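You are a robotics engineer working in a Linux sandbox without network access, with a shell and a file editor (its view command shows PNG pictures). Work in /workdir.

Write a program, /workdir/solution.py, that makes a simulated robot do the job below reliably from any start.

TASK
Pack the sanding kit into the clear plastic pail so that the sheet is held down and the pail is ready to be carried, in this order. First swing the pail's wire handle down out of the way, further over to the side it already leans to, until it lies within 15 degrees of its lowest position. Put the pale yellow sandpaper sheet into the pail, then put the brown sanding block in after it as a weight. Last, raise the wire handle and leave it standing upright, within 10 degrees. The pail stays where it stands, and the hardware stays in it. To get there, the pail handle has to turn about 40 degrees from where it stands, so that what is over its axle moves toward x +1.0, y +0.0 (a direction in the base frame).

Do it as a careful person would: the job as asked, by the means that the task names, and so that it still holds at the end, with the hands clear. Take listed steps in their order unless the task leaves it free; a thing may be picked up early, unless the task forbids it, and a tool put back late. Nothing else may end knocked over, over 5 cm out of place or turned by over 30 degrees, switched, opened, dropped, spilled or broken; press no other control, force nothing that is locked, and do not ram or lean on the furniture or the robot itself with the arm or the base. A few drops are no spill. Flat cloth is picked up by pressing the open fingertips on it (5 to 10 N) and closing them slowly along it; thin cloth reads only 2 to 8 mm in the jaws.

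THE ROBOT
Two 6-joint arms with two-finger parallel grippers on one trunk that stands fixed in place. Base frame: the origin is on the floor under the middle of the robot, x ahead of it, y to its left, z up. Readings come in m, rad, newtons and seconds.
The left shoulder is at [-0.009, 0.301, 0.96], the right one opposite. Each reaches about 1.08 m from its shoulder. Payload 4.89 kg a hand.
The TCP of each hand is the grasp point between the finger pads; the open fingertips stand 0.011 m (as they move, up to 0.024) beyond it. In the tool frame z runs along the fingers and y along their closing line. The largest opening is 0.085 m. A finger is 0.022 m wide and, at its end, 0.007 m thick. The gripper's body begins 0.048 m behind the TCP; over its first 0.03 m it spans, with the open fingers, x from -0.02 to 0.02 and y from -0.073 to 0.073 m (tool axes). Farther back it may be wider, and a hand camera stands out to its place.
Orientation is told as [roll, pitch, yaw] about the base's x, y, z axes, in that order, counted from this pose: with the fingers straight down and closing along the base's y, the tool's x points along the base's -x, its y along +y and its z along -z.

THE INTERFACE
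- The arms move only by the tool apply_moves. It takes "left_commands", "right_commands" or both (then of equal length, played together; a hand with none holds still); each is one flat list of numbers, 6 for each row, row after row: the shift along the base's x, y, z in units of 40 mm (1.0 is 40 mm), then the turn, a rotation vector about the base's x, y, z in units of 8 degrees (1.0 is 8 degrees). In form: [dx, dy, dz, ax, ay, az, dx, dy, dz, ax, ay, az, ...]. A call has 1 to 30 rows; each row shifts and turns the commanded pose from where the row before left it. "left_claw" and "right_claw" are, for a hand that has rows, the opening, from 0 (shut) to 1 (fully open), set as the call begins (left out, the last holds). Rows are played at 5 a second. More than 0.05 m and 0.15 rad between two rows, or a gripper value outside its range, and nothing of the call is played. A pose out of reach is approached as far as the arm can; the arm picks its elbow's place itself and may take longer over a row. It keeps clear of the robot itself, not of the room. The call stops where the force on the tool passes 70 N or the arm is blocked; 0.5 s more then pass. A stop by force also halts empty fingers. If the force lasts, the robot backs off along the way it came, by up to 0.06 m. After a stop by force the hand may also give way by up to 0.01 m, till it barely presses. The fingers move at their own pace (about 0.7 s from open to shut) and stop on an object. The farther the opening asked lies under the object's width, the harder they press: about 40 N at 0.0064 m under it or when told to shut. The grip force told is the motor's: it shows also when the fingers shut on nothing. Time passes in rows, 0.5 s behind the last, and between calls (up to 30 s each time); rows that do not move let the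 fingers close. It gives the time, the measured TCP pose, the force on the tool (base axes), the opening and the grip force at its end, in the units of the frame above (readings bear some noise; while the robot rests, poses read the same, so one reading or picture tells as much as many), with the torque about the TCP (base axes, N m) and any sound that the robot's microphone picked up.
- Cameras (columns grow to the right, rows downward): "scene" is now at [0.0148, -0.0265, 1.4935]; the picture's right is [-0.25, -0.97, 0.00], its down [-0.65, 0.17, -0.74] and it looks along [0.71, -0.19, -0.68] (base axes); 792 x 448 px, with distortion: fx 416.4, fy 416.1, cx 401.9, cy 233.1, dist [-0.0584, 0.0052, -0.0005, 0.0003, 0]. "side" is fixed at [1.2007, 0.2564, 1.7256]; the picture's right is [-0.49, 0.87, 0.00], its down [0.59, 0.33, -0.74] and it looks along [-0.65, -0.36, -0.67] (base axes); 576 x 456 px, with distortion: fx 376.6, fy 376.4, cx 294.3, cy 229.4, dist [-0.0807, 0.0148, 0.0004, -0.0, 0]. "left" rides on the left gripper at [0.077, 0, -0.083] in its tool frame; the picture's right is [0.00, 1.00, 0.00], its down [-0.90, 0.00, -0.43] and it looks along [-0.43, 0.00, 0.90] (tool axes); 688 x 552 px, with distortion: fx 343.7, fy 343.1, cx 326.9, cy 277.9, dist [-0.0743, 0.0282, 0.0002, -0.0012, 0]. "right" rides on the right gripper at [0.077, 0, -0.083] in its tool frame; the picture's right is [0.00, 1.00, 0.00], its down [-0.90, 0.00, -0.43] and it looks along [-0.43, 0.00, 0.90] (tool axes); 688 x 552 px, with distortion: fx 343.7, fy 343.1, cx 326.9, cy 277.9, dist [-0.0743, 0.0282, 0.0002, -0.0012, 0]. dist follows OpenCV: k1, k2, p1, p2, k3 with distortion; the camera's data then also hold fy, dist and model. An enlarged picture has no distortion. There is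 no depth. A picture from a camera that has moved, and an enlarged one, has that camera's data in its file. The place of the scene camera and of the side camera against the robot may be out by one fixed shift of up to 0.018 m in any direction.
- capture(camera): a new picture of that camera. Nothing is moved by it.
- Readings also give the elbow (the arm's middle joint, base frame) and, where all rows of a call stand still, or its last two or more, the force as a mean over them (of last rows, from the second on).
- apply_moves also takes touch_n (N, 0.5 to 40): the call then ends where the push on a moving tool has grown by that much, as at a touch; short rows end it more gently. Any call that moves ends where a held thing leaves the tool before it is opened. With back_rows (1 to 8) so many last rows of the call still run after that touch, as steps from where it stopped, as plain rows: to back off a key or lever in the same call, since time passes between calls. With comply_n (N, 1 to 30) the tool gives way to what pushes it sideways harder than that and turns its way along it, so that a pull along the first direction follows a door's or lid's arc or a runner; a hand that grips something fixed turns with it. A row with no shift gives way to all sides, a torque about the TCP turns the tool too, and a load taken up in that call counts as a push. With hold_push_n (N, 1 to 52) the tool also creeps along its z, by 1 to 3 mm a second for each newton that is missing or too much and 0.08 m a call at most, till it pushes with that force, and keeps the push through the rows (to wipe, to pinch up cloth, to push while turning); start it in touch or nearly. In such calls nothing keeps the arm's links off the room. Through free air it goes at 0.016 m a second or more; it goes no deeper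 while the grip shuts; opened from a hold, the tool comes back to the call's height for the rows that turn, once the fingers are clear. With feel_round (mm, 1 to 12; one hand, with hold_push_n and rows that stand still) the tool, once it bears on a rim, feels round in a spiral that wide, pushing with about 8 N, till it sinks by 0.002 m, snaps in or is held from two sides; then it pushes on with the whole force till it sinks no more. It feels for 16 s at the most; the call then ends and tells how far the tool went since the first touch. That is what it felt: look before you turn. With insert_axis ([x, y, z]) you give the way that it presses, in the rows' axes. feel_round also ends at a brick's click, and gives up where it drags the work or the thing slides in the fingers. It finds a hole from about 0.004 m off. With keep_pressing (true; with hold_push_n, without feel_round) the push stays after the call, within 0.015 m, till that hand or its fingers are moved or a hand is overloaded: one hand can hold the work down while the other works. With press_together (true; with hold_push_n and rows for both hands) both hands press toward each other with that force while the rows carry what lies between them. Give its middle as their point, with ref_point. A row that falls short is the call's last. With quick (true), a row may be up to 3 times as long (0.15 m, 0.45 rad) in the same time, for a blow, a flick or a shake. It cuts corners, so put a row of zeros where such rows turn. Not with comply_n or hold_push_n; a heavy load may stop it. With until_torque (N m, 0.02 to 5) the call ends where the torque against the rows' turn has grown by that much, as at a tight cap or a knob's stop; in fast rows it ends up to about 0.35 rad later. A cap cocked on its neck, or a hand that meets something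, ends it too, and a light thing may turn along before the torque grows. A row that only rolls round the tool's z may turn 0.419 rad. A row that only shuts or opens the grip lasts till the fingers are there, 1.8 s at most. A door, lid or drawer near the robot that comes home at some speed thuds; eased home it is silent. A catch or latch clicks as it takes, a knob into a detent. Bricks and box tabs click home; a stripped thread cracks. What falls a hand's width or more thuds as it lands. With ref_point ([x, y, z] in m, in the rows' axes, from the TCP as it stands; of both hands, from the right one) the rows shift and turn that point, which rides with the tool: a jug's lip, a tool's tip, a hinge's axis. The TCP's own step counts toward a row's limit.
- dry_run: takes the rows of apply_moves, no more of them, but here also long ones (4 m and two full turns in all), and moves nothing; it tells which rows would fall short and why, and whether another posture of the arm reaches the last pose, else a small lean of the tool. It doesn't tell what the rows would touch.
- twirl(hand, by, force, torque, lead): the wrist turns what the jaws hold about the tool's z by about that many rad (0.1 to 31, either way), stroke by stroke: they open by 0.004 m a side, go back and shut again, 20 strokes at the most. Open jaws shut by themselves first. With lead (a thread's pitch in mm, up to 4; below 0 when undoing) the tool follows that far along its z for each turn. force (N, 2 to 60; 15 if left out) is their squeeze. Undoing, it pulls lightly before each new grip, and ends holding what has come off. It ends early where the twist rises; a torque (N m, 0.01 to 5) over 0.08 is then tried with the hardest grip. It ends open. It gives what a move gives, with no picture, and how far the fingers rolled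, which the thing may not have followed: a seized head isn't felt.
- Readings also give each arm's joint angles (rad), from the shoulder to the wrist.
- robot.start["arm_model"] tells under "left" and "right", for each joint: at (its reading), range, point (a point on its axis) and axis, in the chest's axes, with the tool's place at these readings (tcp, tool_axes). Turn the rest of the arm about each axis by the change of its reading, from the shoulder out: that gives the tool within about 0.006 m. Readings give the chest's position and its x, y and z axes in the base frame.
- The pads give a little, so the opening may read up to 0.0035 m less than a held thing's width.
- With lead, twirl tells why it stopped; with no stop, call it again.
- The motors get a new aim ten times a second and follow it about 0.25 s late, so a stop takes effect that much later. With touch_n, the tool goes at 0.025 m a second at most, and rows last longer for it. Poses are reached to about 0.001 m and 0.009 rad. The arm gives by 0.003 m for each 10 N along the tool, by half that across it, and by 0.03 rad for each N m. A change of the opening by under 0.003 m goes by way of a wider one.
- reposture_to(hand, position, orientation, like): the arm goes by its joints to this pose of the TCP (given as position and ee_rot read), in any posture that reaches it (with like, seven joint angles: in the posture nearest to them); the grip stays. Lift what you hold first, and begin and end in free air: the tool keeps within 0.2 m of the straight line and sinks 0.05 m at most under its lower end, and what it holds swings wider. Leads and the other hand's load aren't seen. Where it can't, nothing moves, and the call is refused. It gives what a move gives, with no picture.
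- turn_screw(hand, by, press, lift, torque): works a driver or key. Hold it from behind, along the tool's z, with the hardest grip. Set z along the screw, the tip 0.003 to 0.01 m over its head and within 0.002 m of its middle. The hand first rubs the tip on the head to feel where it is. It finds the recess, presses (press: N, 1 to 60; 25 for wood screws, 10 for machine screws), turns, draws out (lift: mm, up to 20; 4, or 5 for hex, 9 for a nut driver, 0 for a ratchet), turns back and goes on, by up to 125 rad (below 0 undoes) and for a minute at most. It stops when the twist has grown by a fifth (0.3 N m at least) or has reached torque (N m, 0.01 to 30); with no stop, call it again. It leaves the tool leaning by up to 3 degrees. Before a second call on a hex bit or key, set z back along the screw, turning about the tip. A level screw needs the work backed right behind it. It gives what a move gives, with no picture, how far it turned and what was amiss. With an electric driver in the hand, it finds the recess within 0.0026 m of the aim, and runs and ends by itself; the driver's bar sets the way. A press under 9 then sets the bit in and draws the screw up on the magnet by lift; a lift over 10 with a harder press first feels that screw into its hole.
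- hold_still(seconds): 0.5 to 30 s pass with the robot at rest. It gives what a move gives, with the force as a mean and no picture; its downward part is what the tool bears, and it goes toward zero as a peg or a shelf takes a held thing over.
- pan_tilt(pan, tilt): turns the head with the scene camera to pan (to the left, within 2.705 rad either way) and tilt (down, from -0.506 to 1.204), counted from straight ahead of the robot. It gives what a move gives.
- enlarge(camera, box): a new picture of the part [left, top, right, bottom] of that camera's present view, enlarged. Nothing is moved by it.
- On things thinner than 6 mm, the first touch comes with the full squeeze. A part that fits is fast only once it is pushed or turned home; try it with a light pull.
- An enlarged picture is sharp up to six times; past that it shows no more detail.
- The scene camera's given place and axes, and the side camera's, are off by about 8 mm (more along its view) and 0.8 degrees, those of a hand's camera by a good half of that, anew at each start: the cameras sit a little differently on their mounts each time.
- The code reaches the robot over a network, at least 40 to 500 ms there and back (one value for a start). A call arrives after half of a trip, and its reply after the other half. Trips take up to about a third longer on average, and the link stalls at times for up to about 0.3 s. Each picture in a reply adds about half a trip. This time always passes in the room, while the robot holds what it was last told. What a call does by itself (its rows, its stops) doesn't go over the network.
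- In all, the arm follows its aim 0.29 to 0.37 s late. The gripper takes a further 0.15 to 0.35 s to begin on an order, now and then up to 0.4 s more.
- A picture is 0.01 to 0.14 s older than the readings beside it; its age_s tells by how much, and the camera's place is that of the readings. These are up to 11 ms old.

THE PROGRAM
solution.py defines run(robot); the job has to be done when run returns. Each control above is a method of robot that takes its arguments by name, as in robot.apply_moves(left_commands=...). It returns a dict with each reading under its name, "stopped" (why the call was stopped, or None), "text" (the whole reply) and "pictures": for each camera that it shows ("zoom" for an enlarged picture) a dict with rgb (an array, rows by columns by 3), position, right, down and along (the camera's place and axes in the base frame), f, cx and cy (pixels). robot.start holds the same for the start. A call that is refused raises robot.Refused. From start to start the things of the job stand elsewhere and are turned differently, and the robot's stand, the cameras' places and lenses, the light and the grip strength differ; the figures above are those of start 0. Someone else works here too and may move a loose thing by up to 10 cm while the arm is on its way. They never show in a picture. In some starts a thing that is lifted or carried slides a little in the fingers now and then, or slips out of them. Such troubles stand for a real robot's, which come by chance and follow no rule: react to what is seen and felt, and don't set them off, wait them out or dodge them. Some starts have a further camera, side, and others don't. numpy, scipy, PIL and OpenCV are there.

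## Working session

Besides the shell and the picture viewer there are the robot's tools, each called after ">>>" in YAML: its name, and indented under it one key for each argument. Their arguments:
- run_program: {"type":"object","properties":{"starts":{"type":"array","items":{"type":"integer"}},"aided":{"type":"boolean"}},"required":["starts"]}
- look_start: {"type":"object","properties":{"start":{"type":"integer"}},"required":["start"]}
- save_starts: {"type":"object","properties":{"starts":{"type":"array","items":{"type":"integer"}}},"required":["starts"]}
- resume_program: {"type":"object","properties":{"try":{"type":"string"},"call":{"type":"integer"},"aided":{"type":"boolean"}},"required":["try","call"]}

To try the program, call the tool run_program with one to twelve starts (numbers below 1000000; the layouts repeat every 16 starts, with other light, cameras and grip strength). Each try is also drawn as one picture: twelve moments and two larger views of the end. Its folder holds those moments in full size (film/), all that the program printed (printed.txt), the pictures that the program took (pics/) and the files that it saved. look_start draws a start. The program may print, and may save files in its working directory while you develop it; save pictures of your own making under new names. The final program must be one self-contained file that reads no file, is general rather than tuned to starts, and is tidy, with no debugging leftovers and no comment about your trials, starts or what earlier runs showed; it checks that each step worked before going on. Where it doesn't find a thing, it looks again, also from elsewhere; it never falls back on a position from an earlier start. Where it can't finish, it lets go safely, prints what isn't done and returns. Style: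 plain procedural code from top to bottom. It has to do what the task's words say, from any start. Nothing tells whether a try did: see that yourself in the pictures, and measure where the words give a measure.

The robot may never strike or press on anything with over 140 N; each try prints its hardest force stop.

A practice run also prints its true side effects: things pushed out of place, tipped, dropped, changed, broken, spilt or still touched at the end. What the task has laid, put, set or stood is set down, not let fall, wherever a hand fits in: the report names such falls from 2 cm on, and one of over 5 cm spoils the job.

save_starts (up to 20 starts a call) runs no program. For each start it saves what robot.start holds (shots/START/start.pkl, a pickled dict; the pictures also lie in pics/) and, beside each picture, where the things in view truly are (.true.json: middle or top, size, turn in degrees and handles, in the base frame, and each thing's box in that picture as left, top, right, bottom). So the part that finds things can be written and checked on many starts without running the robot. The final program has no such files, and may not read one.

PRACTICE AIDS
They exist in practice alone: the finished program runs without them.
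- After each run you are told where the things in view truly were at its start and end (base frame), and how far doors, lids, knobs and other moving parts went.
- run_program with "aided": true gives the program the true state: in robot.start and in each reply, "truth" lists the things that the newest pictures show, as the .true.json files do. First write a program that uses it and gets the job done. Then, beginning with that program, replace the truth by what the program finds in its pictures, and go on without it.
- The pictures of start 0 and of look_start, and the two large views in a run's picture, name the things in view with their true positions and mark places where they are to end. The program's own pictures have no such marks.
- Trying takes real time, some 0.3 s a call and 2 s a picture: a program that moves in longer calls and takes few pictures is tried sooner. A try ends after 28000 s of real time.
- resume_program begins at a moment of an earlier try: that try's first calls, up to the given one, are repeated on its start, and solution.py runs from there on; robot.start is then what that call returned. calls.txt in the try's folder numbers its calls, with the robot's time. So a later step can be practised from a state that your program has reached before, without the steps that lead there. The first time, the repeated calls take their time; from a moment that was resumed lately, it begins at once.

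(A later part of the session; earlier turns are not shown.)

```bash
cd /workdir && cat src/c_camera.py src/e_task.py dev/truthfind.py dev/stubs.py dev/looks.py dev/mont.py
```

```text
# ---------------------------------------------------------------- cameras

def camera_axes(picture):
    return np.c_[picture["right"], picture["down"], picture["along"]]


def project(picture, points):
    """Pixel columns and rows of the points; far outside the picture for points not in view."""
    local = (points - picture["position"]) @ camera_axes(picture)
    x, y = np.moveaxis(local[..., :2] / np.maximum(local[..., 2:], 1e-3), -1, 0)
    k1, k2, p1, p2, k3 = picture["dist"]
    r2 = np.minimum(x * x + y * y, 2.5)
    gain = 1 + r2 * (k1 + r2 * (k2 + r2 * k3))
    column = picture["cx"] + picture["f"] * (x * gain + 2 * p1 * x * y + p2 * (r2 + 2 * x * x))
    row = picture["cy"] + picture["fy"] * (y * gain + 2 * p2 * x * y + p1 * (r2 + 2 * y * y))
    return np.where(r2 < 2.5, column, -1e3).astype(np.float32), np.where(r2 < 2.5, row, -1e3).astype(np.float32)


def sight_lines(picture, pixels):
    """Unit directions, in the camera's axes, of these pixels."""
    matrix = np.array([[picture["f"], 0, picture["cx"]], [0, picture["fy"], picture["cy"]], [0, 0, 1.0]])
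    flat = cv2.undistortPoints(np.asarray(pixels, float).reshape(-1, 1, 2), matrix, np.asarray(picture["dist"], float))
    lines = np.c_[flat.reshape(-1, 2), np.ones(len(flat))]
    return lines / np.linalg.norm(lines, axis=1, keepdims=True)


def free_of_fingers(picture, pose, opening):
    """The pixels of a hand's picture that its own gripper does not cover."""
    height, width = picture["rgb"].shape[:2]
    pixels = np.stack(np.meshgrid(np.arange(0, width, 4), np.arange(0, height, 4)), -1)
    axes = tool_axes(pose)
    lines = sight_lines(picture, pixels) @ camera_axes(picture).T @ axes
    eye = (picture["position"] - pose[:3]) @ axes
    covered = np.zeros(len(lines), bool)
    for face in (-0.013, 0.013):
        hit = eye + lines * ((face - eye[0]) / np.minimum(lines[:, :1], -1e-3))
        beside, ahead = np.abs(hit[:, 1]) - opening / 2, hit[:, 2] - tip_length(opening)
        covered |= (ahead < 0.003) & (beside > -0.003) & (beside < 0.016 - 1.5 * ahead) | (hit[:, 2] < -0.04)
    free = (~covered).reshape(pixels.shape[:2]).astype(np.uint8)
    return cv2.resize(free, (width, height), interpolation=cv2.INTER_NEAREST)


def remounted(picture, mount):
    """The picture's data with its camera turned and shifted on its mount."""
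    axes = camera_axes(picture)
    turned = axes @ Rotation.from_rotvec(mount[:3]).as_matrix()
    return dict(picture, position=picture["position"] + axes @ mount[3:],
                right=turned[:, 0], down=turned[:, 1], along=turned[:, 2])


def look(robot, hand):
    """A new picture from a hand's camera, corrected for the way it sits on its mount."""
    picture = remounted(robot.capture(camera=hand)["pictures"][hand], state["mount"][hand])
    return dict(picture, free=free_of_fingers(picture, pose_of(hand), opening_of(hand)))


def matched_features(pictures):
    """For each pair of pictures, the sight lines to the features that both show."""
    sift = cv2.SIFT_create(1500, contrastThreshold=0.012, enable_precise_upscale=True)
    features = []
    for picture in pictures:
        points, looks = sift.detectAndCompute(cv2.cvtColor(picture["rgb"], cv2.COLOR_RGB2GRAY), picture["free"])
        if len(points) < 10:
            raise Trouble("a hand's camera shows too little")
        features.append((sight_lines(picture, [p.pt for p in points]), np.sqrt(looks / looks.sum(1, keepdims=True))))
    pairs = []
    for i, j in itertools.combinations(range(len(pictures)), 2):
        nearest = cv2.BFMatcher().knnMatch(features[i][1], features[j][1], k=2)
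        clear = [best for best, second in nearest if best.distance < 0.75 * second.distance]
        pairs.append((i, j, features[i][0][[m.queryIdx for m in clear]], features[j][0][[m.trainIdx for m in clear]]))
    return pairs


def crossings(pictures, pairs, mount):
    """By how many pixels the matched sight lines miss each other, and where they cross."""
    pictures = [remounted(picture, mount) for picture in pictures]
    misses, points = [], []
    for i, j, first, second in pairs:
        first, second = first @ camera_axes(pictures[i]).T, second @ camera_axes(pictures[j]).T
        base = pictures[j]["position"] - pictures[i]["position"]
        normal, plane_1, plane_2 = np.cross(first, second), np.cross(base, first), np.cross(base, second)
        misses.append(normal @ base * pictures[i]["f"] / np.sqrt((plane_1 ** 2 + plane_2 ** 2).sum(1)))
        depth = (plane_2 * normal).sum(1) / (normal ** 2).sum(1)
        points.append(pictures[i]["position"] + depth[:, None] * first)
    return np.concatenate(misses), np.concatenate(points)


def calibrate(pictures):
    """The mount that makes one camera's pictures agree, and the points that they show."""
    pairs = matched_features(pictures)
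    mount, spread = np.zeros(6), np.array([0.008] * 3 + [0.005] * 3)
    for gate in (15.0, 4.0, 1.5):
        kept = np.abs(crossings(pictures, pairs, mount)[0]) < gate
        mount = least_squares(lambda m: np.r_[crossings(pictures, pairs, m)[0][kept], 0.4 * m / spread],
                              mount, x_scale=spread, loss="soft_l1", f_scale=gate / 4).x
    misses, points = crossings(pictures, pairs, mount)
    return mount, points[np.abs(misses) < 0.7]


def bench_height(points):
    """The height of the level, over the floor, on which the points spread widest."""
    def cells(height):
        return len(np.unique(np.round(points[np.abs(points[:, 2] - height) < 0.003, :2] / 0.03), axis=0))
    height = max(np.arange(0.5, 1.1, 0.002), key=cells)
    if cells(height) < 8:
        raise Trouble("the bench top was not made out")
    return np.median(points[np.abs(points[:, 2] - height) < 0.005, 2])


# ---------------------------------------------------------------- the job

def survey(robot):
    pictures = {hand: [look(robot, hand)] for hand in SIDE}
    for x, y, z, pitch, yaw in ((0.45, 0.20, 1.34, -15, 0), (0.56, 0.28, 1.35, 18, 0),
                                (0.55, 0.32, 1.33, -5, -60), (0.56, 0.16, 1.35, 15, 60)):
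        play(robot, {hand: rows_through([pose_of(hand)] + [np.r_[x, side * y, z, 0, pitch, side * yaw]] * 3, 0.04)
                     for hand, side in SIDE.items()})
        for hand in SIDE:
            pictures[hand].append(look(robot, hand))
    points = []
    for hand in SIDE:
        state["mount"][hand], seen = calibrate(pictures[hand])
        points.append(seen)
        print(hand, np.degrees(state["mount"][hand][:3]).round(2), (state["mount"][hand][3:] * 1e3).round(1), len(seen))
    state["bench"] = bench_height(np.concatenate(points))
    print('bench', state['bench'])
    return [remounted(picture, state["mount"][hand]) for hand in SIDE for picture in pictures[hand]]


def park(robot, hand):
    move(robot, hand, np.r_[0.42, 0.45 * SIDE[hand], state["bench"] + 0.42, 0, 0, 0])


def sleeve_grip(hand, pail, angle, slant, flip):
    out = heading(pail["out"])
    sleeve = at_height(pail["centre"], AXLE_HEIGHT) + HANDLE_RADIUS * (
        np.sin(np.radians(angle)) * out + np.cos(np.radians(angle)) * UP)
    pose = np.r_[sleeve, flip * (slant - angle), 0, wrist_yaw(hand, sleeve, pail["out"] - 90 * flip)]
    return backed_off(pose, 0.009)


def swing_handle(robot, hand, pail, goal):
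    flip = 1
    yaw = pail['out'] - 90
    over = lambda: reaching(hand, at_height(pail["centre"], 0.42) + 0.03 * heading(yaw) + 0.04 * heading(pail['out']), yaw, 15)
    move(robot, hand, over(), opening=FULL_OPENING)
    pail.update(find_pail([look(robot, hand)], pail))
    for slant in sorted(range(0, 71, 5), key=lambda s: abs(s - 50)):
        arc = [sleeve_grip(hand, pail, angle, slant, flip) for angle in np.linspace(pail["angle"], goal, 20)]
        if all(in_reach(hand, pose) and in_reach(hand, backed_off(pose, 0.04)) for pose in arc):
            break
    print('slant', slant)
    move(robot, hand, backed_off(arc[0], 0.04), opening=0.03)
    look(robot, hand)
    move(robot, hand, arc[0], step=0.01)
    print('sleeve', set_opening(robot, hand, SLEEVE_WIDTH - 0.0035))
    play(robot, {hand: rows_through([pose_of(hand)] + arc[1:], 0.04)})
    set_opening(robot, hand, 0.03)
    move(robot, hand, backed_off(arc[-1], 0.04), step=0.015)
    move(robot, hand, over(), opening=FULL_OPENING)
    pail.update(find_pail([look(robot, hand)], pail))


def pinch_pose(hand, sheet, height):
    options = []
    for quarter in range(4):
        yaw = wrist_yaw(hand, sheet["centre"], sheet["yaw"] + 90 * quarter)
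        for pitch in sorted(range(-40, 41), key=abs):
            pose = backed_off(np.r_[sheet["centre"], 0, pitch, yaw], 0.016)
            if in_reach(hand, pose) and in_reach(hand, pose + [0, 0, 0.015, 0, 0, 0]):
                facing_out = np.cos(np.radians(yaw - arm_bearing(hand, pose))) > 0
                options.append((abs(pitch) + 15 * (quarter % 2) + 8 * facing_out, pose))
                break
    pose = min(options, key=lambda option: option[0])[1]
    return pose if height == 0 else reaching(hand, backed_off(pose, height)[:3], pose[5], pose[4])


def pick_sheet(robot, hand, sheet):
    for height in (0.14, 0.035):
        move(robot, hand, pinch_pose(hand, sheet, height), opening=PINCH)
        sheet = find_sheet([look(robot, hand)], sheet)
    pose = pinch_pose(hand, sheet, 0)
    move(robot, hand, pose + [0, 0, 0.014, 0, 0, 0])
    feel(robot, hand, pose - [0, 0, 0.008, 0, 0, 0], 4)
    for opening in np.r_[np.arange(PINCH - 0.012, 0.006, -0.012), 0]:
        set_opening(robot, hand, opening, hold_push_n=7)
    set_opening(robot, hand, 0)
    move(robot, hand, pinch_pose(hand, sheet, 0.06), step=0.02)
    look(robot, hand)


def pick_block(robot, hand, block):
    for height in (0.2, 0.06, 0.06):
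        yaw = min((block['yaw'], block['yaw'] + 180), key=lambda y: abs(wrap(y - arm_bearing(hand, block['centre']) - 50 * SIDE[hand])))
        move(robot, hand, reaching(hand, at_height(block["centre"], height), yaw), opening=FULL_OPENING)
        block = find_block([look(robot, hand)], block)
    feel(robot, hand, reaching(hand, at_height(block["centre"], 0.026), yaw), 5)
    look(robot, hand)
    set_opening(robot, hand, 0.05)
    look(robot, hand)
    move(robot, hand, reaching(hand, at_height(block["centre"], 0.09), yaw), step=0.02)


def shaft(hand, pail, heights):
    yaw = pail['out'] + 90
    return [reaching(hand, at_height(pail["centre"], height) + 0.018 * heading(yaw), yaw, 12 * np.clip((height - 0.22) / 0.09, 0, 1)) for height in heights]


def put_in(robot, hand, pail, lowest, force, opening):
    top = shaft(hand, pail, [0.31])[0]
    beside = top[:3] + 0.28 * heading(bearing(pose_of(hand) - top))
    move(robot, hand, reaching(hand, beside, top[5]), top, step=0.035)
    pail.update(find_pail([look(robot, hand)], pail))
    move(robot, hand, *shaft(hand, pail, [0.31, 0.27, 0.22, 0.17, 0.10]), step=0.025)
    feel(robot, hand, shaft(hand, pail, [lowest])[0], force)
    look(robot, hand)
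    set_opening(robot, hand, opening)
    look(robot, hand)
    move(robot, hand, *shaft(hand, pail, [0.10, 0.17]), step=0.025)
    look(robot, hand)
    move(robot, hand, *shaft(hand, pail, [0.22, 0.27, 0.31]), step=0.025)
    set_opening(robot, hand, FULL_OPENING)
    look(robot, hand)


def run(robot):
    global PINCH
    PINCH = 0.07 if robot.start['left_position'][1] > 0.05 else 0.048
    print('PINCH', PINCH)
    state["reading"] = robot.start
    chest = np.array(robot.start["chest position"])
    state["shoulder"] = {hand: chest + robot.start["arm_model"][hand]["point"][0] for hand in SIDE}
    state["mount"] = {hand: np.zeros(6) for hand in SIDE}
    pictures = survey(robot)
    pail = find_pail(pictures)
    park(robot, 'left')
    swing_handle(robot, 'right', pail, 78)
    park(robot, 'right')
    pick_sheet(robot, 'left', find_sheet(pictures))
    put_in(robot, 'left', pail, 0.042, 3, 0.055)
    move(robot, 'left', reaching('left', at_height(pail['centre'], 0.31) + [0.03, 0.28, 0], 60, 10))
    pick_block(robot, 'left', find_block([look(robot, 'left')]))
    put_in(robot, 'left', pail, 0.025, 5, 0.076)
    park(robot, 'left')
    swing_handle(robot, 'right', pail, 0)
    park(robot, 'right')

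def find_pail(pictures, near=None):
    h = TRUE['pail handle']
    return dict(centre=at_height(h['pivot'], 0), out=bearing(h['axis']) - 90, angle=h['now'])
def find_sheet(pictures, near=None):
    t = TRUE['sandpaper sheet']; c = np.array(t['corners']); e = max([c[1] - c[0], c[2] - c[1]], key=np.linalg.norm)
    return dict(centre=at_height(t['centre'], 0), yaw=bearing(e))
def find_block(pictures, near=None):
    t = TRUE['sanding block']
    return dict(centre=at_height(t['centre'], 0), yaw=t['yaw'], size=BLOCK)

import pickle
TRUE = {}
LOG = []
class Spy:
    def __init__(self, robot):
        self.r = robot; self.start = robot.start; self.Refused = robot.Refused
        self.learn(robot.start)
    def learn(self, reply):
        for t in reply.get('truth') or []:
            TRUE[t['name']] = t
    def __getattr__(self, name):
        def call(**kw):
            reply = getattr(self.r, name)(**kw)
            self.learn(reply)
            if name == 'apply_moves':
                h = 'left' if 'left_commands' in kw else 'right'
                print('  t%.1f %s n%d %s p%s r%s F%s o%.4f g%.0f %s %s' % (reply['time'], h[0], len(kw[h + '_commands']) // 6, {k: round(v, 2) for k, v in kw.items() if 'commands' not in k}, reply[h + '_position'],
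                      np.round(np.degrees(reply[h + '_ee_rot']), 1).tolist(), reply[h + '_wrist_force'], reply[h + '_opening'], reply[h + '_gripper_force'], (reply['stopped'] or '')[:110], reply.get('sound', '')))
            return reply
        return call
_look = look
def look(robot, hand):
    import sys
    pic = _look(robot, hand)
    f = sys._getframe(1)
    tag = f.f_code.co_name + '<' + f.f_back.f_code.co_name
    n = len(LOG); LOG.append(tag)
    print('  look', n, hand, tag, {k[:9]: (t['centre'], t.get('now', t.get('yaw'))) for k, t in TRUE.items() if k[:4] in ('pail', 'sand', 'clea')})
    with open('look_%02d.pkl' % n, 'wb') as fh:
        pickle.dump(dict(pic=pic, tag=tag, hand=hand, truth=dict(TRUE), pose=pose_of(hand), opening=opening_of(hand), bench=state.get('bench'), mount=state['mount'][hand]), fh)
    return pic
_run = run
def run(robot):
    _run(Spy(robot))
import sys,pickle,numpy as np
from PIL import Image, ImageDraw
# usage: looks.py cols W run:n,n,n ...
cols=int(sys.argv[1]); W=int(sys.argv[2]); H=int(W*.8); ims=[]
for a in sys.argv[3:]:
    run,ns=a.split(':')
    for n in ns.split(','):
        d=pickle.load(open(f'runs/{run}/look_{int(n):02d}.pkl','rb')); p=d['pic']; rgb=p['rgb'].copy()
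        import cv2
        e=cv2.morphologyEx(p['free'],cv2.MORPH_GRADIENT,np.ones((2,2)))>0; rgb[e]=(0,160,255)
        im=Image.fromarray(rgb).resize((W,H),Image.LANCZOS); ImageDraw.Draw(im).text((3,3),f"{run} {n} {d['tag']}",fill=(0,255,0)); ims.append(im)
m=Image.new('RGB',(W*cols,H*((len(ims)+cols-1)//cols)))
for k,im in enumerate(ims): m.paste(im,(W*(k%cols),H*(k//cols)))
m.save('m.png')
import sys,glob
from PIL import Image, ImageDraw
out=sys.argv[1]; cols=int(sys.argv[2]); W=int(sys.argv[3]); fs=sys.argv[4:]
H=int(W*.8); rows=(len(fs)+cols-1)//cols
im=Image.new('RGB',(W*cols,H*rows))
for k,f in enumerate(fs):
    a=Image.open(f).convert('RGB'); s=min(W/a.width,H/a.height); a=a.resize((int(a.width*s),int(a.height*s)),Image.LANCZOS)
    ImageDraw.Draw(a).text((3,3),'/'.join(f.split('/')[-3:]).replace('pics/',''),fill=(0,255,0))
    im.paste(a,(W*(k%cols),H*(k//cols)))
im.save(out)
```

```bash
cd /workdir && python dev/looks.py 4 480 008_start1:0,1,2,3,4,5,6,7,8,9,10,11 && cat shots/1/pics/000_scene.true.json | head -120; ls shots/1 shots/1/pics
```

```text
{"time_s": 0.0, "things": [{"name": "pail handle", "centre": [0.642, -0.247, 1.203], "moves": "turns", "axis": [0.03, 1.0, 0.0], "pivot": [0.57, -0.245, 1.1], "now": 35.0, "shut_open": [-80.0, 80.0], "box": [310, 91, 451, 187]}, {"name": "sandpaper sheet", "centre": [0.94, 0.02, 0.9], "corners": [[0.859, 0.056, 0.901], [0.924, -0.067, 0.901], [1.021, -0.016, 0.9], [0.956, 0.108, 0.9]], "top_z": 0.901, "box": [225, 169, 289, 206]}, {"name": "clear pail", "centre": [0.57, -0.245, 1.012], "size": [0.245, 0.21, 0.225], "yaw": 88.0, "tilt": 0, "foot_top_z": [0.9, 1.125], "box": [315, 127, 469, 285]}, {"name": "sanding block", "centre": [0.625, 0.109, 0.915], "size": [0.11, 0.062, 0.03], "yaw": -72.0, "tilt": 0, "foot_top_z":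 [0.9, 0.93], "box": [195, 246, 259, 295]}]}shots/1:
pics
start.pkl

shots/1/pics:
000_left.json
000_left.png
000_left.true.json
000_right.json
000_right.png
000_right.true.json
000_scene.json
000_scene.png
000_scene.true.json
000_side.json
000_side.png
000_side.true.json
```

View /workdir/m.png

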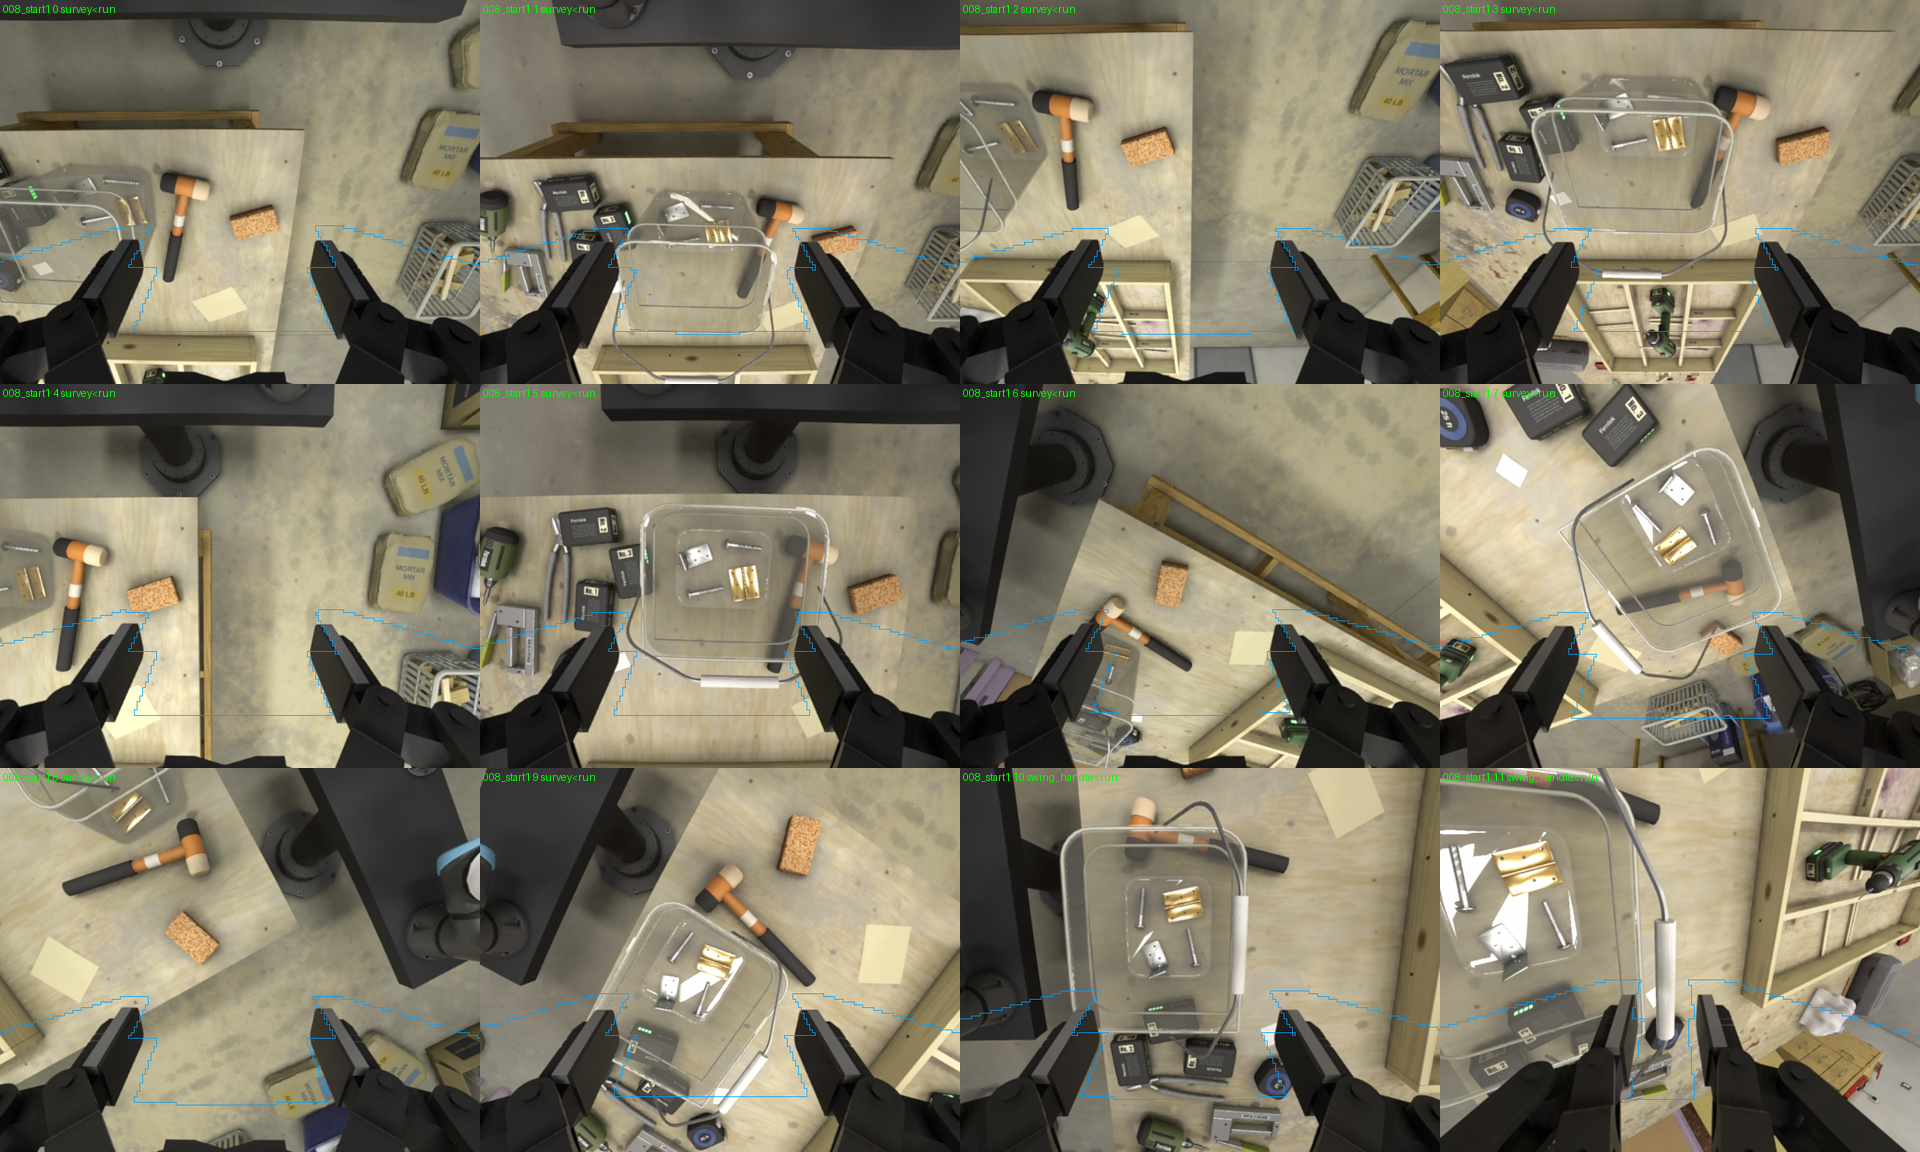

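```bash
cd /workdir && python dev/looks.py 5 400 008_start3:12,13,14,15,16,17,18,19,20,21,22,23,24,25,26,27,28,29,30,31,32,33,34,35 && grep -v "look" runs/008_start3/printed.txt | cut -c1-220 | head -80
```

```text
Traceback (most recent call last):
  File "/workdir/dev/looks.py", line 8, in <module>
    d=pickle.load(open(f'runs/{run}/look_{int(n):02d}.pkl','rb')); p=d['pic']; rgb=p['rgb'].copy()
                  ~~~~^^^^^^^^^^^^^^^^^^^^^^^^^^^^^^^^^^^^^^^^^^
FileNotFoundError: [Errno 2] No such file or directory: 'runs/008_start3/look_35.pkl'
```

View /workdir/m.png

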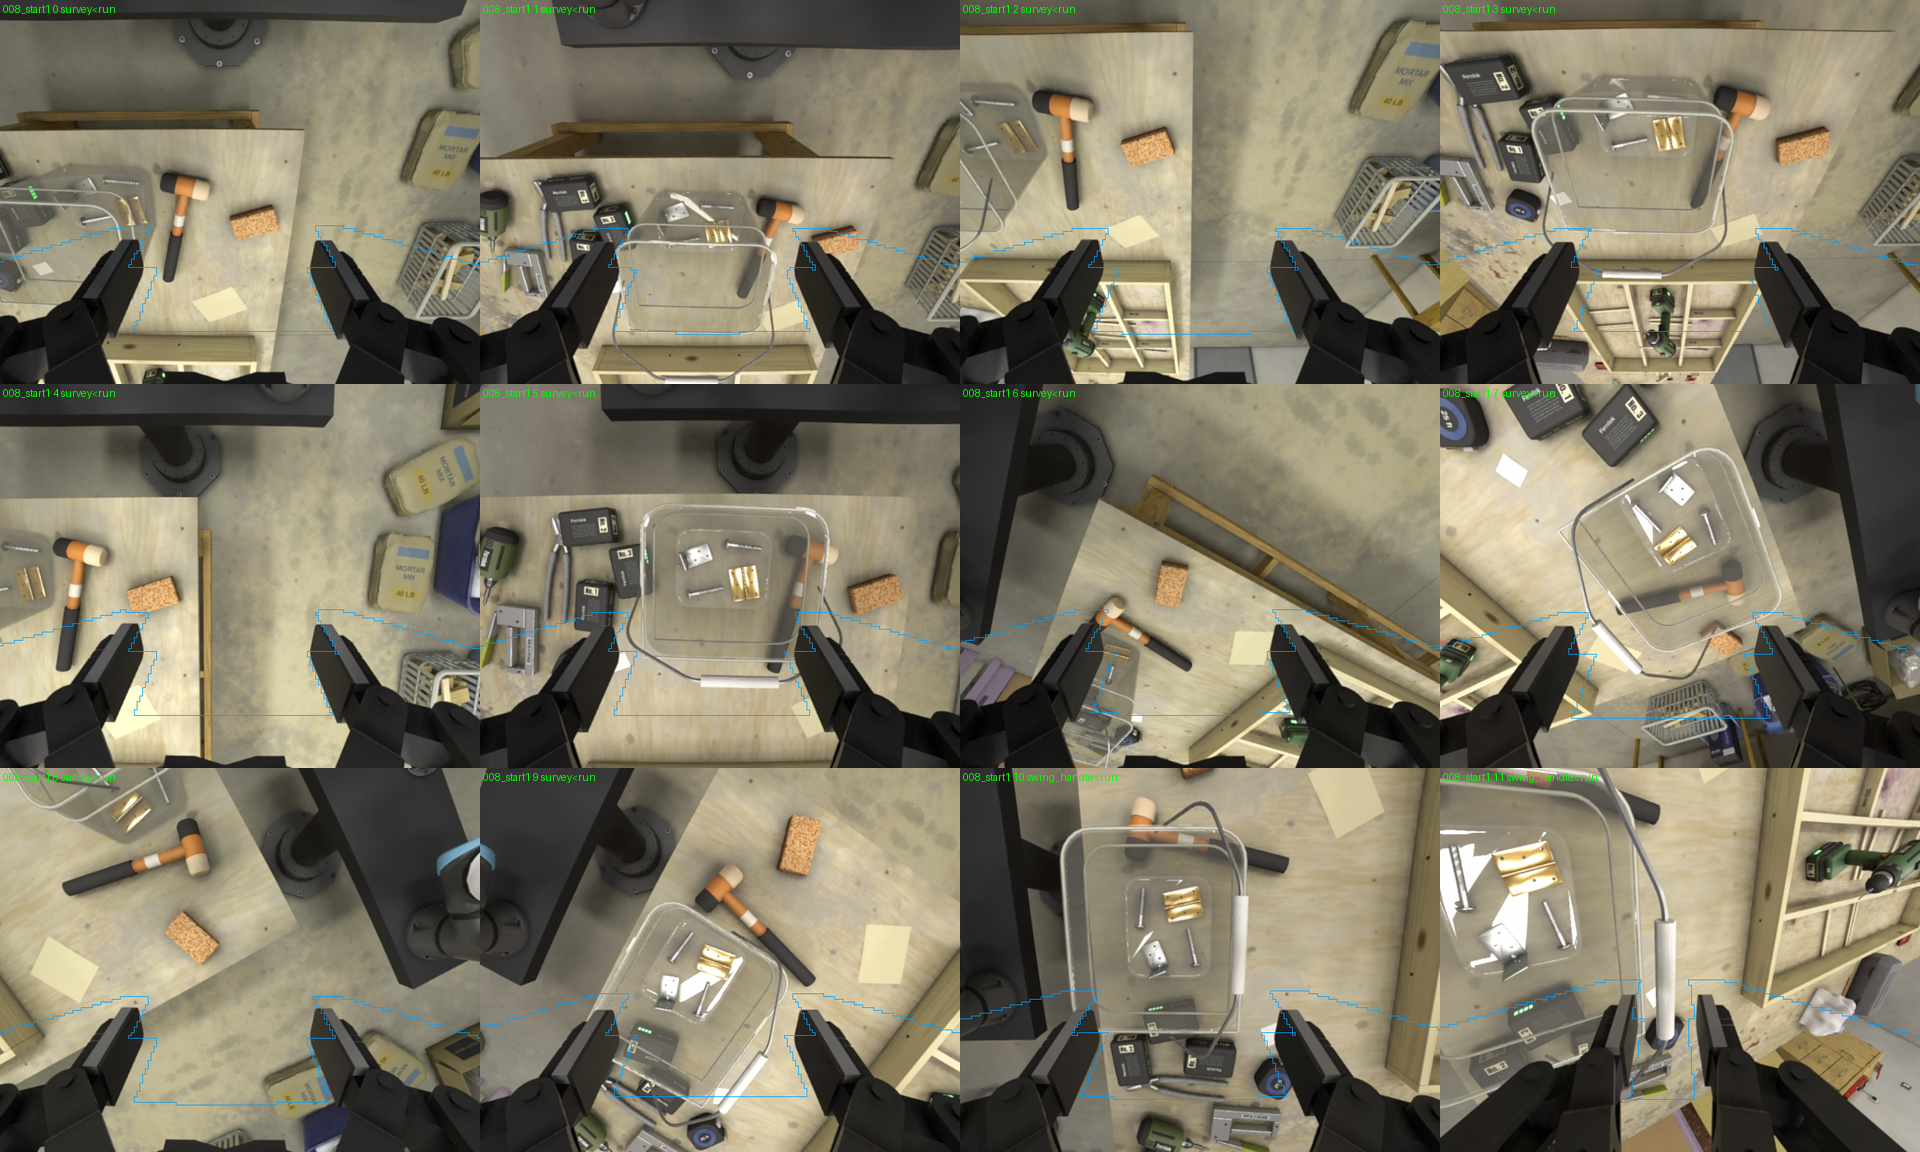

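```bash
cd /workdir && python dev/looks.py 5 400 008_start3:12,13,14,15,16,17,18,19,20,21,22,23,24,26,27,28,29,31,32,34 && grep -v "look" runs/008_start3/printed.txt | cut -c1-200 | head -80
```

```text
PINCH 0.07
  t2.3 l n6 {} p[0.4533, 0.1971, 1.3407] r[0.1, -14.8, -0.2] F[0.9, 1.5, 0.4] o0.0852 g0  
  t5.0 l n7 {} p[0.5571, 0.2828, 1.3499] r[0.0, 17.9, 0.2] F[0.2, 0.5, -0.4] o0.0852 g0  
  t8.7 l n13 {} p[0.5494, 0.321, 1.3292] r[0.2, -5.1, -59.8] F[0.2, 0.7, 0.0] o0.0852 g0  
  t13.8 l n20 {} p[0.561, 0.16, 1.3521] r[-0.1, 14.9, 59.9] F[0.0, -0.3, 0.5] o0.0852 g0  
left [-0.07 -0.13 -0.48] [-6.2 -1.5 -3.2] 630
right [ 0.4   0.23 -0.45] [ 0.7 -1.4  3.9] 360
bench 0.8999392369425384
  t19.5 l n10 {} p[0.4192, 0.4506, 1.3175] r[-0.3, 0.0, -0.1] F[-0.1, 0.5, 0.6] o0.0852 g0  
  t20.4 l n1 {} p[0.4203, 0.4507, 1.3209] r[-0.1, 0.0, 0.0] F[0.3, -0.2, -0.2] o0.0852 g0  
  t22.1 r n5 {'right_claw': 1.0} p[0.5586, -0.1754, 1.3192] r[-0.3, 15.0, -92.0] F[0.1, 0.0, -0.4] o0.0853 g0  
slant 60
  t24.4 r n6 {'right_claw': 0.35} p[0.5825, -0.1471, 1.2654] r[25.3, -0.2, -91.5] F[0.9, 1.2, -0.9] o0.0304 g0  
  t26.3 r n5 {} p[0.6005, -0.1487, 1.2278] r[25.1, 0.3, -91.6] F[0.3, -0.4, -1.1] o0.0304 g0  
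  t28.6 r n2 {'right_claw': 0.1} p[0.6006, -0.1487, 1.2275] r[25.1, 0.3, -92.1] F[-1.4, -0.7, -0.5] o0.0116 g12  
sleeve 0.0116
  t33.1 r n19 {} p[0.6659, -0.149, 1.1387] r[-18.1, 0.3, -91.3] F[0.4, 1.0, -0.1] o0.0116 g12  
  t34.6 r n2 {'right_claw': 0.35} p[0.6659, -0.149, 1.1385] r[-18.2, 0.3, -91.3] F[0.1, -0.9, -0.2] o0.0298 g0  
  t35.9 r n3 {} p[0.6778, -0.1494, 1.176] r[-18.0, -0.2, -91.8] F[-0.1, 0.5, 0.1] o0.0298 g0  
  t38.4 r n5 {'right_claw': 1.0} p[0.5581, -0.1783, 1.3202] r[0.0, 15.1, -91.6] F[0.2, 0.7, 0.1] o0.0851 g0  
  t40.2 r n1 {'right_claw': 1.0} p[0.5589, -0.1758, 1.321] r[0.0, 15.2, -91.6] F[-0.1, 0.0, 0.0] o0.0851 g0  
  t44.0 r n14 {} p[0.4231, -0.4461, 1.3195] r[0.2, -0.2, 0.0] F[0.3, -0.3, -0.4] o0.0851 g0  
  t44.8 r n1 {} p[0.4204, -0.4501, 1.3207] r[0.0, -0.2, -0.2] F[0.3, 0.1, 0.5] o0.0851 g0  
  t49.1 l n17 {'left_claw': 0.82} p[0.8893, 0.1184, 1.0572] r[-5.4, 5.9, 118.1] F[0.2, -0.9, -1.1] o0.0703 g0  
  t50.0 l n1 {'left_claw': 0.82} p[0.8894, 0.1206, 1.0561] r[-5.4, 6.0, 118.0] F[1.0, 0.4, 0.0] o0.0703 g0  
  t51.5 l n3 {'left_claw': 0.82} p[0.8907, 0.1176, 0.9501] r[0.0, 0.0, 117.3] F[-0.3, 0.1, 0.0] o0.0703 g0  
  t52.4 l n1 {'left_claw': 0.82} p[0.8899, 0.1213, 0.9506] r[0.0, 0.0, 118.0] F[-1.6, 1.0, 0.0] o0.0703 g0  
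  t53.5 l n1 {} p[0.8897, 0.1198, 0.9298] r[0.0, 0.0, 118.0] F[-0.1, 0.9, -0.4] o0.0703 g0  
  t55.2 l n6 {'touch_n': 4} p[0.8901, 0.1219, 0.9171] r[0.0, 0.0, 118.0] F[0.2, -0.4, -0.1] o0.0703 g0 stopped in row 5 (left hand): the force on the tool changed by as much as was asked; the commande
  t56.9 l n2 {'hold_push_n': 7, 'left_claw': 0.68} p[0.8897, 0.122, 0.9199] r[0.0, 0.2, 118.0] F[0.2, -1.4, 7.5] o0.0591 g3  
  t58.8 l n2 {'hold_push_n': 7, 'left_claw': 0.54} p[0.8898, 0.1219, 0.9226] r[0.0, 0.4, 118.0] F[-0.4, 0.2, 8.4] o0.0454 g2  
  t60.3 l n2 {'hold_push_n': 7, 'left_claw': 0.4} p[0.8897, 0.1219, 0.9241] r[0.0, 0.2, 118.0] F[-0.7, 0.1, 7.3] o0.0337 g1  
  t62.0 l n2 {'hold_push_n': 7, 'left_claw': 0.26} p[0.8897, 0.122, 0.925] r[0.0, 0.4, 117.9] F[-0.9, -0.9, 7.7] o0.0218 g1  
  t63.8 l n2 {'hold_push_n': 7, 'left_claw': 0.12} p[0.8899, 0.1219, 0.9253] r[-0.1, 0.4, 118.0] F[-2.0, -0.3, 8.3] o0.0095 g2  
  t65.1 l n2 {'hold_push_n': 7, 'left_claw': 0.0} p[0.8897, 0.1217, 0.9254] r[-0.2, 0.5, 118.0] F[-0.7, -0.2, 6.4] o0.0027 g10  
  t66.2 l n2 {'left_claw': 0.0} p[0.8897, 0.1217, 0.9254] r[-0.2, 0.5, 118.0] F[-0.3, 0.0, 6.7] o0.0027 g9  
  t67.5 l n3 {} p[0.891, 0.1207, 0.9717] r[-1.2, 0.8, 117.5] F[-0.3, -0.6, 0.6] o0.0018 g7  
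  t68.4 l n1 {} p[0.8886, 0.1202, 0.9755] r[-1.3, 1.6, 118.1] F[-0.5, 0.3, -0.1] o0.0018 g7  
  t72.9 l n18 {} p[0.5232, -0.1259, 1.2091] r[-0.1, 11.8, 88.2] F[0.7, 0.4, 0.4] o0.0017 g8  
  t76.0 l n11 {} p[0.5207, -0.1254, 1.0014] r[0.2, 0.4, 88.2] F[1.3, 0.0, 0.1] o0.0017 g7  
  t79.7 l n15 {'touch_n': 3} p[0.5218, -0.1253, 0.9409] r[-0.2, -0.1, 88.2] F[-0.7, 0.0, -0.3] o0.0017 g8  
  t81.8 l n2 {'left_claw': 0.65} p[0.5218, -0.1253, 0.941] r[-0.3, -0.1, 88.2] F[0.2, 0.7, 0.1] o0.0551 g0  
  t83.9 l n6 {} p[0.5227, -0.1254, 1.0686] r[0.2, 0.0, 88.8] F[-0.5, 1.1, -0.1] o0.0551 g0  
  t86.2 l n7 {} p[0.5223, -0.1282, 1.2121] r[-0.2, 11.7, 87.8] F[-0.2, 0.0, 0.4] o0.0551 g0  
  t87.1 l n1 {} p[0.5209, -0.1257, 1.209] r[-0.3, 12.2, 88.4] F[0.7, 0.9, 0.4] o0.0551 g0  
  t89.0 l n2 {'left_claw': 1.0} p[0.5209, -0.1257, 1.2091] r[0.2, 12.2, 88.5] F[-0.5, 0.4, 0.0] o0.0850 g0  
  t91.3 l n7 {} p[0.5532, 0.1381, 1.2101] r[-0.4, 10.2, 60.0] F[-0.4, -0.4, -0.7] o0.0850 g0  
  t92.2 l n1 {} p[0.5505, 0.1351, 1.2101] r[0.4, 9.9, 60.2] F[0.1, -0.4, 0.6] o0.0850 g0  
  t95.3 l n11 {'left_claw': 1.0} p[0.7333, 0.1886, 1.1005] r[-0.1, 0.0, -10.2] F[-0.1, -0.5, 0.2] o0.0850 g0  
  t96.2 l n1 {'left_claw': 1.0} p[0.7354, 0.1901, 1.0994] r[0.0, 0.0, -10.1] F[0.8, 0.6, -0.2] o0.0850 g0  
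  t97.8 l n4 {'left_claw': 1.0} p[0.7353, 0.1898, 0.9592] r[0.0, 0.0, -10.1] F[-0.8, 0.4, -0.2] o0.0850 g0  
  t98.9 l n1 {'left_claw': 1.0} p[0.7354, 0.1902, 0.9592] r[0.0, -0.1, -10.1] F[-1.1, -1.1, 0.3] o0.0850 g0  
  t101.6 l n9 {'touch_n': 5} p[0.7342, 0.191, 0.9275] r[0.0, 0.0, -10.1] F[-0.1, -0.9, 0.0] o0.0850 g0  
  t103.3 l n2 {'left_claw': 0.59} p[0.7341, 0.1918, 0.928] r[0.0, -0.1, -9.6] F[-0.3, 0.2, 0.9] o0.0620 g27  
  t105.0 l n4 {} p[0.7352, 0.191, 0.9886] r[-0.2, 0.3, -10.1] F[0.2, -0.2, -0.3] o0.0620 g27  
  t110.1 l n22 {} p[0.5225, -0.1276, 1.2098] r[0.1, 11.7, 88.4] F[-1.1, -0.9, 0.2] o0.0620 g27  
  t113.2 l n11 {} p[0.5192, -0.1266, 1.0006] r[0.1, 0.1, 88.0] F[0.3, -0.5, -0.4] o0.0620 g27  
  t114.1 l n1 {} p[0.5221, -0.1252, 0.9994] r[0.2, 0.1, 88.5] F[0.6, -0.1, -0.7] o0.0620 g26  
  t118.2 l n19 {'touch_n': 5} p[0.5225, -0.1241, 0.941] r[-0.2, -0.1, 88.5] F[-0.7, 0.4, -0.3] o0.0620 g27 stopped in row 17 (left hand): the force on the tool changed by as much as was asked; the com
  t119.9 l n2 {'left_claw': 0.89} p[0.5225, -0.1242, 0.9413] r[-0.2, 0.0, 88.5] F[0.1, 0.8, 0.5] o0.0760 g0  
  t122.0 l n6 {} p[0.5202, -0.1253, 1.0694] r[-0.3, 0.0, 88.0] F[-1.2, 0.0, -0.2] o0.0760 g0  
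  t124.3 l n7 {} p[0.5199, -0.1271, 1.2104] r[0.1, 11.7, 88.2] F[1.6, 0.9, -0.4] o0.0760 g0  
  t125.2 l n1 {} p[0.522, -0.1256, 1.2097] r[0.0, 12.3, 88.2] F[0.2, 0.2, -0.2] o0.0760 g0  
  t126.7 l n2 {'left_claw': 1.0} p[0.522, -0.1256, 1.2095] r[0.0, 12.3, 88.2] F[0.1, 0.6, -0.5] o0.0847 g0  
  t130.6 l n15 {} p[0.4219, 0.4503, 1.3174] r[-0.1, -0.1, -0.1] F[0.4, 0.2, -0.3] o0.0847 g0  
  t131.5 l n1 {} p[0.4207, 0.4507, 1.3206] r[0.2, 0.0, 0.0] F[0.6, 1.0, 0.0] o0.0847 g0  
  t135.0 r n14 {'right_claw': 1.0} p[0.559, -0.1737, 1.3198] r[-0.3, 15.0, -91.7] F[0.4, 1.2, -0.1] o0.0851 g0  
slant 60
  t137.8 r n5 {'right_claw': 0.35} p[0.6814, -0.1498, 1.1746] r[-19.7, -0.1, -92.0] F[-0.7, 0.3, 0.0] o0.0297 g0  
  t139.5 r n1 {'right_claw': 0.35} p[0.6809, -0.1488, 1.1695] r[-19.8, -0.1, -91.5] F[-0.4, -0.1, -0.4] o0.0297 g0  
  t141.2 r n4 {} p[0.6687, -0.1481, 1.1335] r[-20.0, 0.3, -91.5] F[0.8, 0.5, 0.3] o0.0297 g0  
  t142.9 r n2 {'right_claw': 0.1} p[0.6688, -0.1481, 1.1335] r[-20.1, 0.3, -91.5] F[-2.4, -0.7, 2.0] o0.0114 g7  
sleeve 0.0114
  t147.5 r n19 {} p[0.5138, -0.143, 1.2499] r[60.0, 0.1, -91.9] F[-0.5, 0.0, 0.0] o0.0114 g7  
  t149.2 r n2 {'right_claw': 0.35} p[0.514, -0.1431, 1.25] r[60.1, 0.1, -91.9] F[0.2, -0.8, -0.2] o0.0299 g0  
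  t150.4 r n3 {} p[0.478, -0.1434, 1.27] r[60.1, 0.1, -91.8] F[-0.5, 0.2, -0.3] o0.0299 g0  
  t153.3 r n10 {'right_claw': 1.0} p[0.5623, -0.1762, 1.3192] r[-0.1, 14.9, -91.8] F[-0.1, 0.5, 1.0] o0.0852 g0  
  t154.2 r n1 {'right_claw': 1.0} p[0.5596, -0.1751, 1.3216] r[0.0, 14.9, -91.8] F[-0.6, -0.4, -0.6] o0.0852 g0  
  t157.9 r n14 {} p[0.4175, -0.4487, 1.3198] r[-0.1, 0.1, 0.4] F[-0.6, -0.2, -0.3] o0.0852 g0  
  t158.8 r n1 {} p[0.4199, -0.4488, 1.3187] r[-0.3, 0.2, -0.1] F[-0.8, -0.1, 0.1] o0.0852 g0  
```

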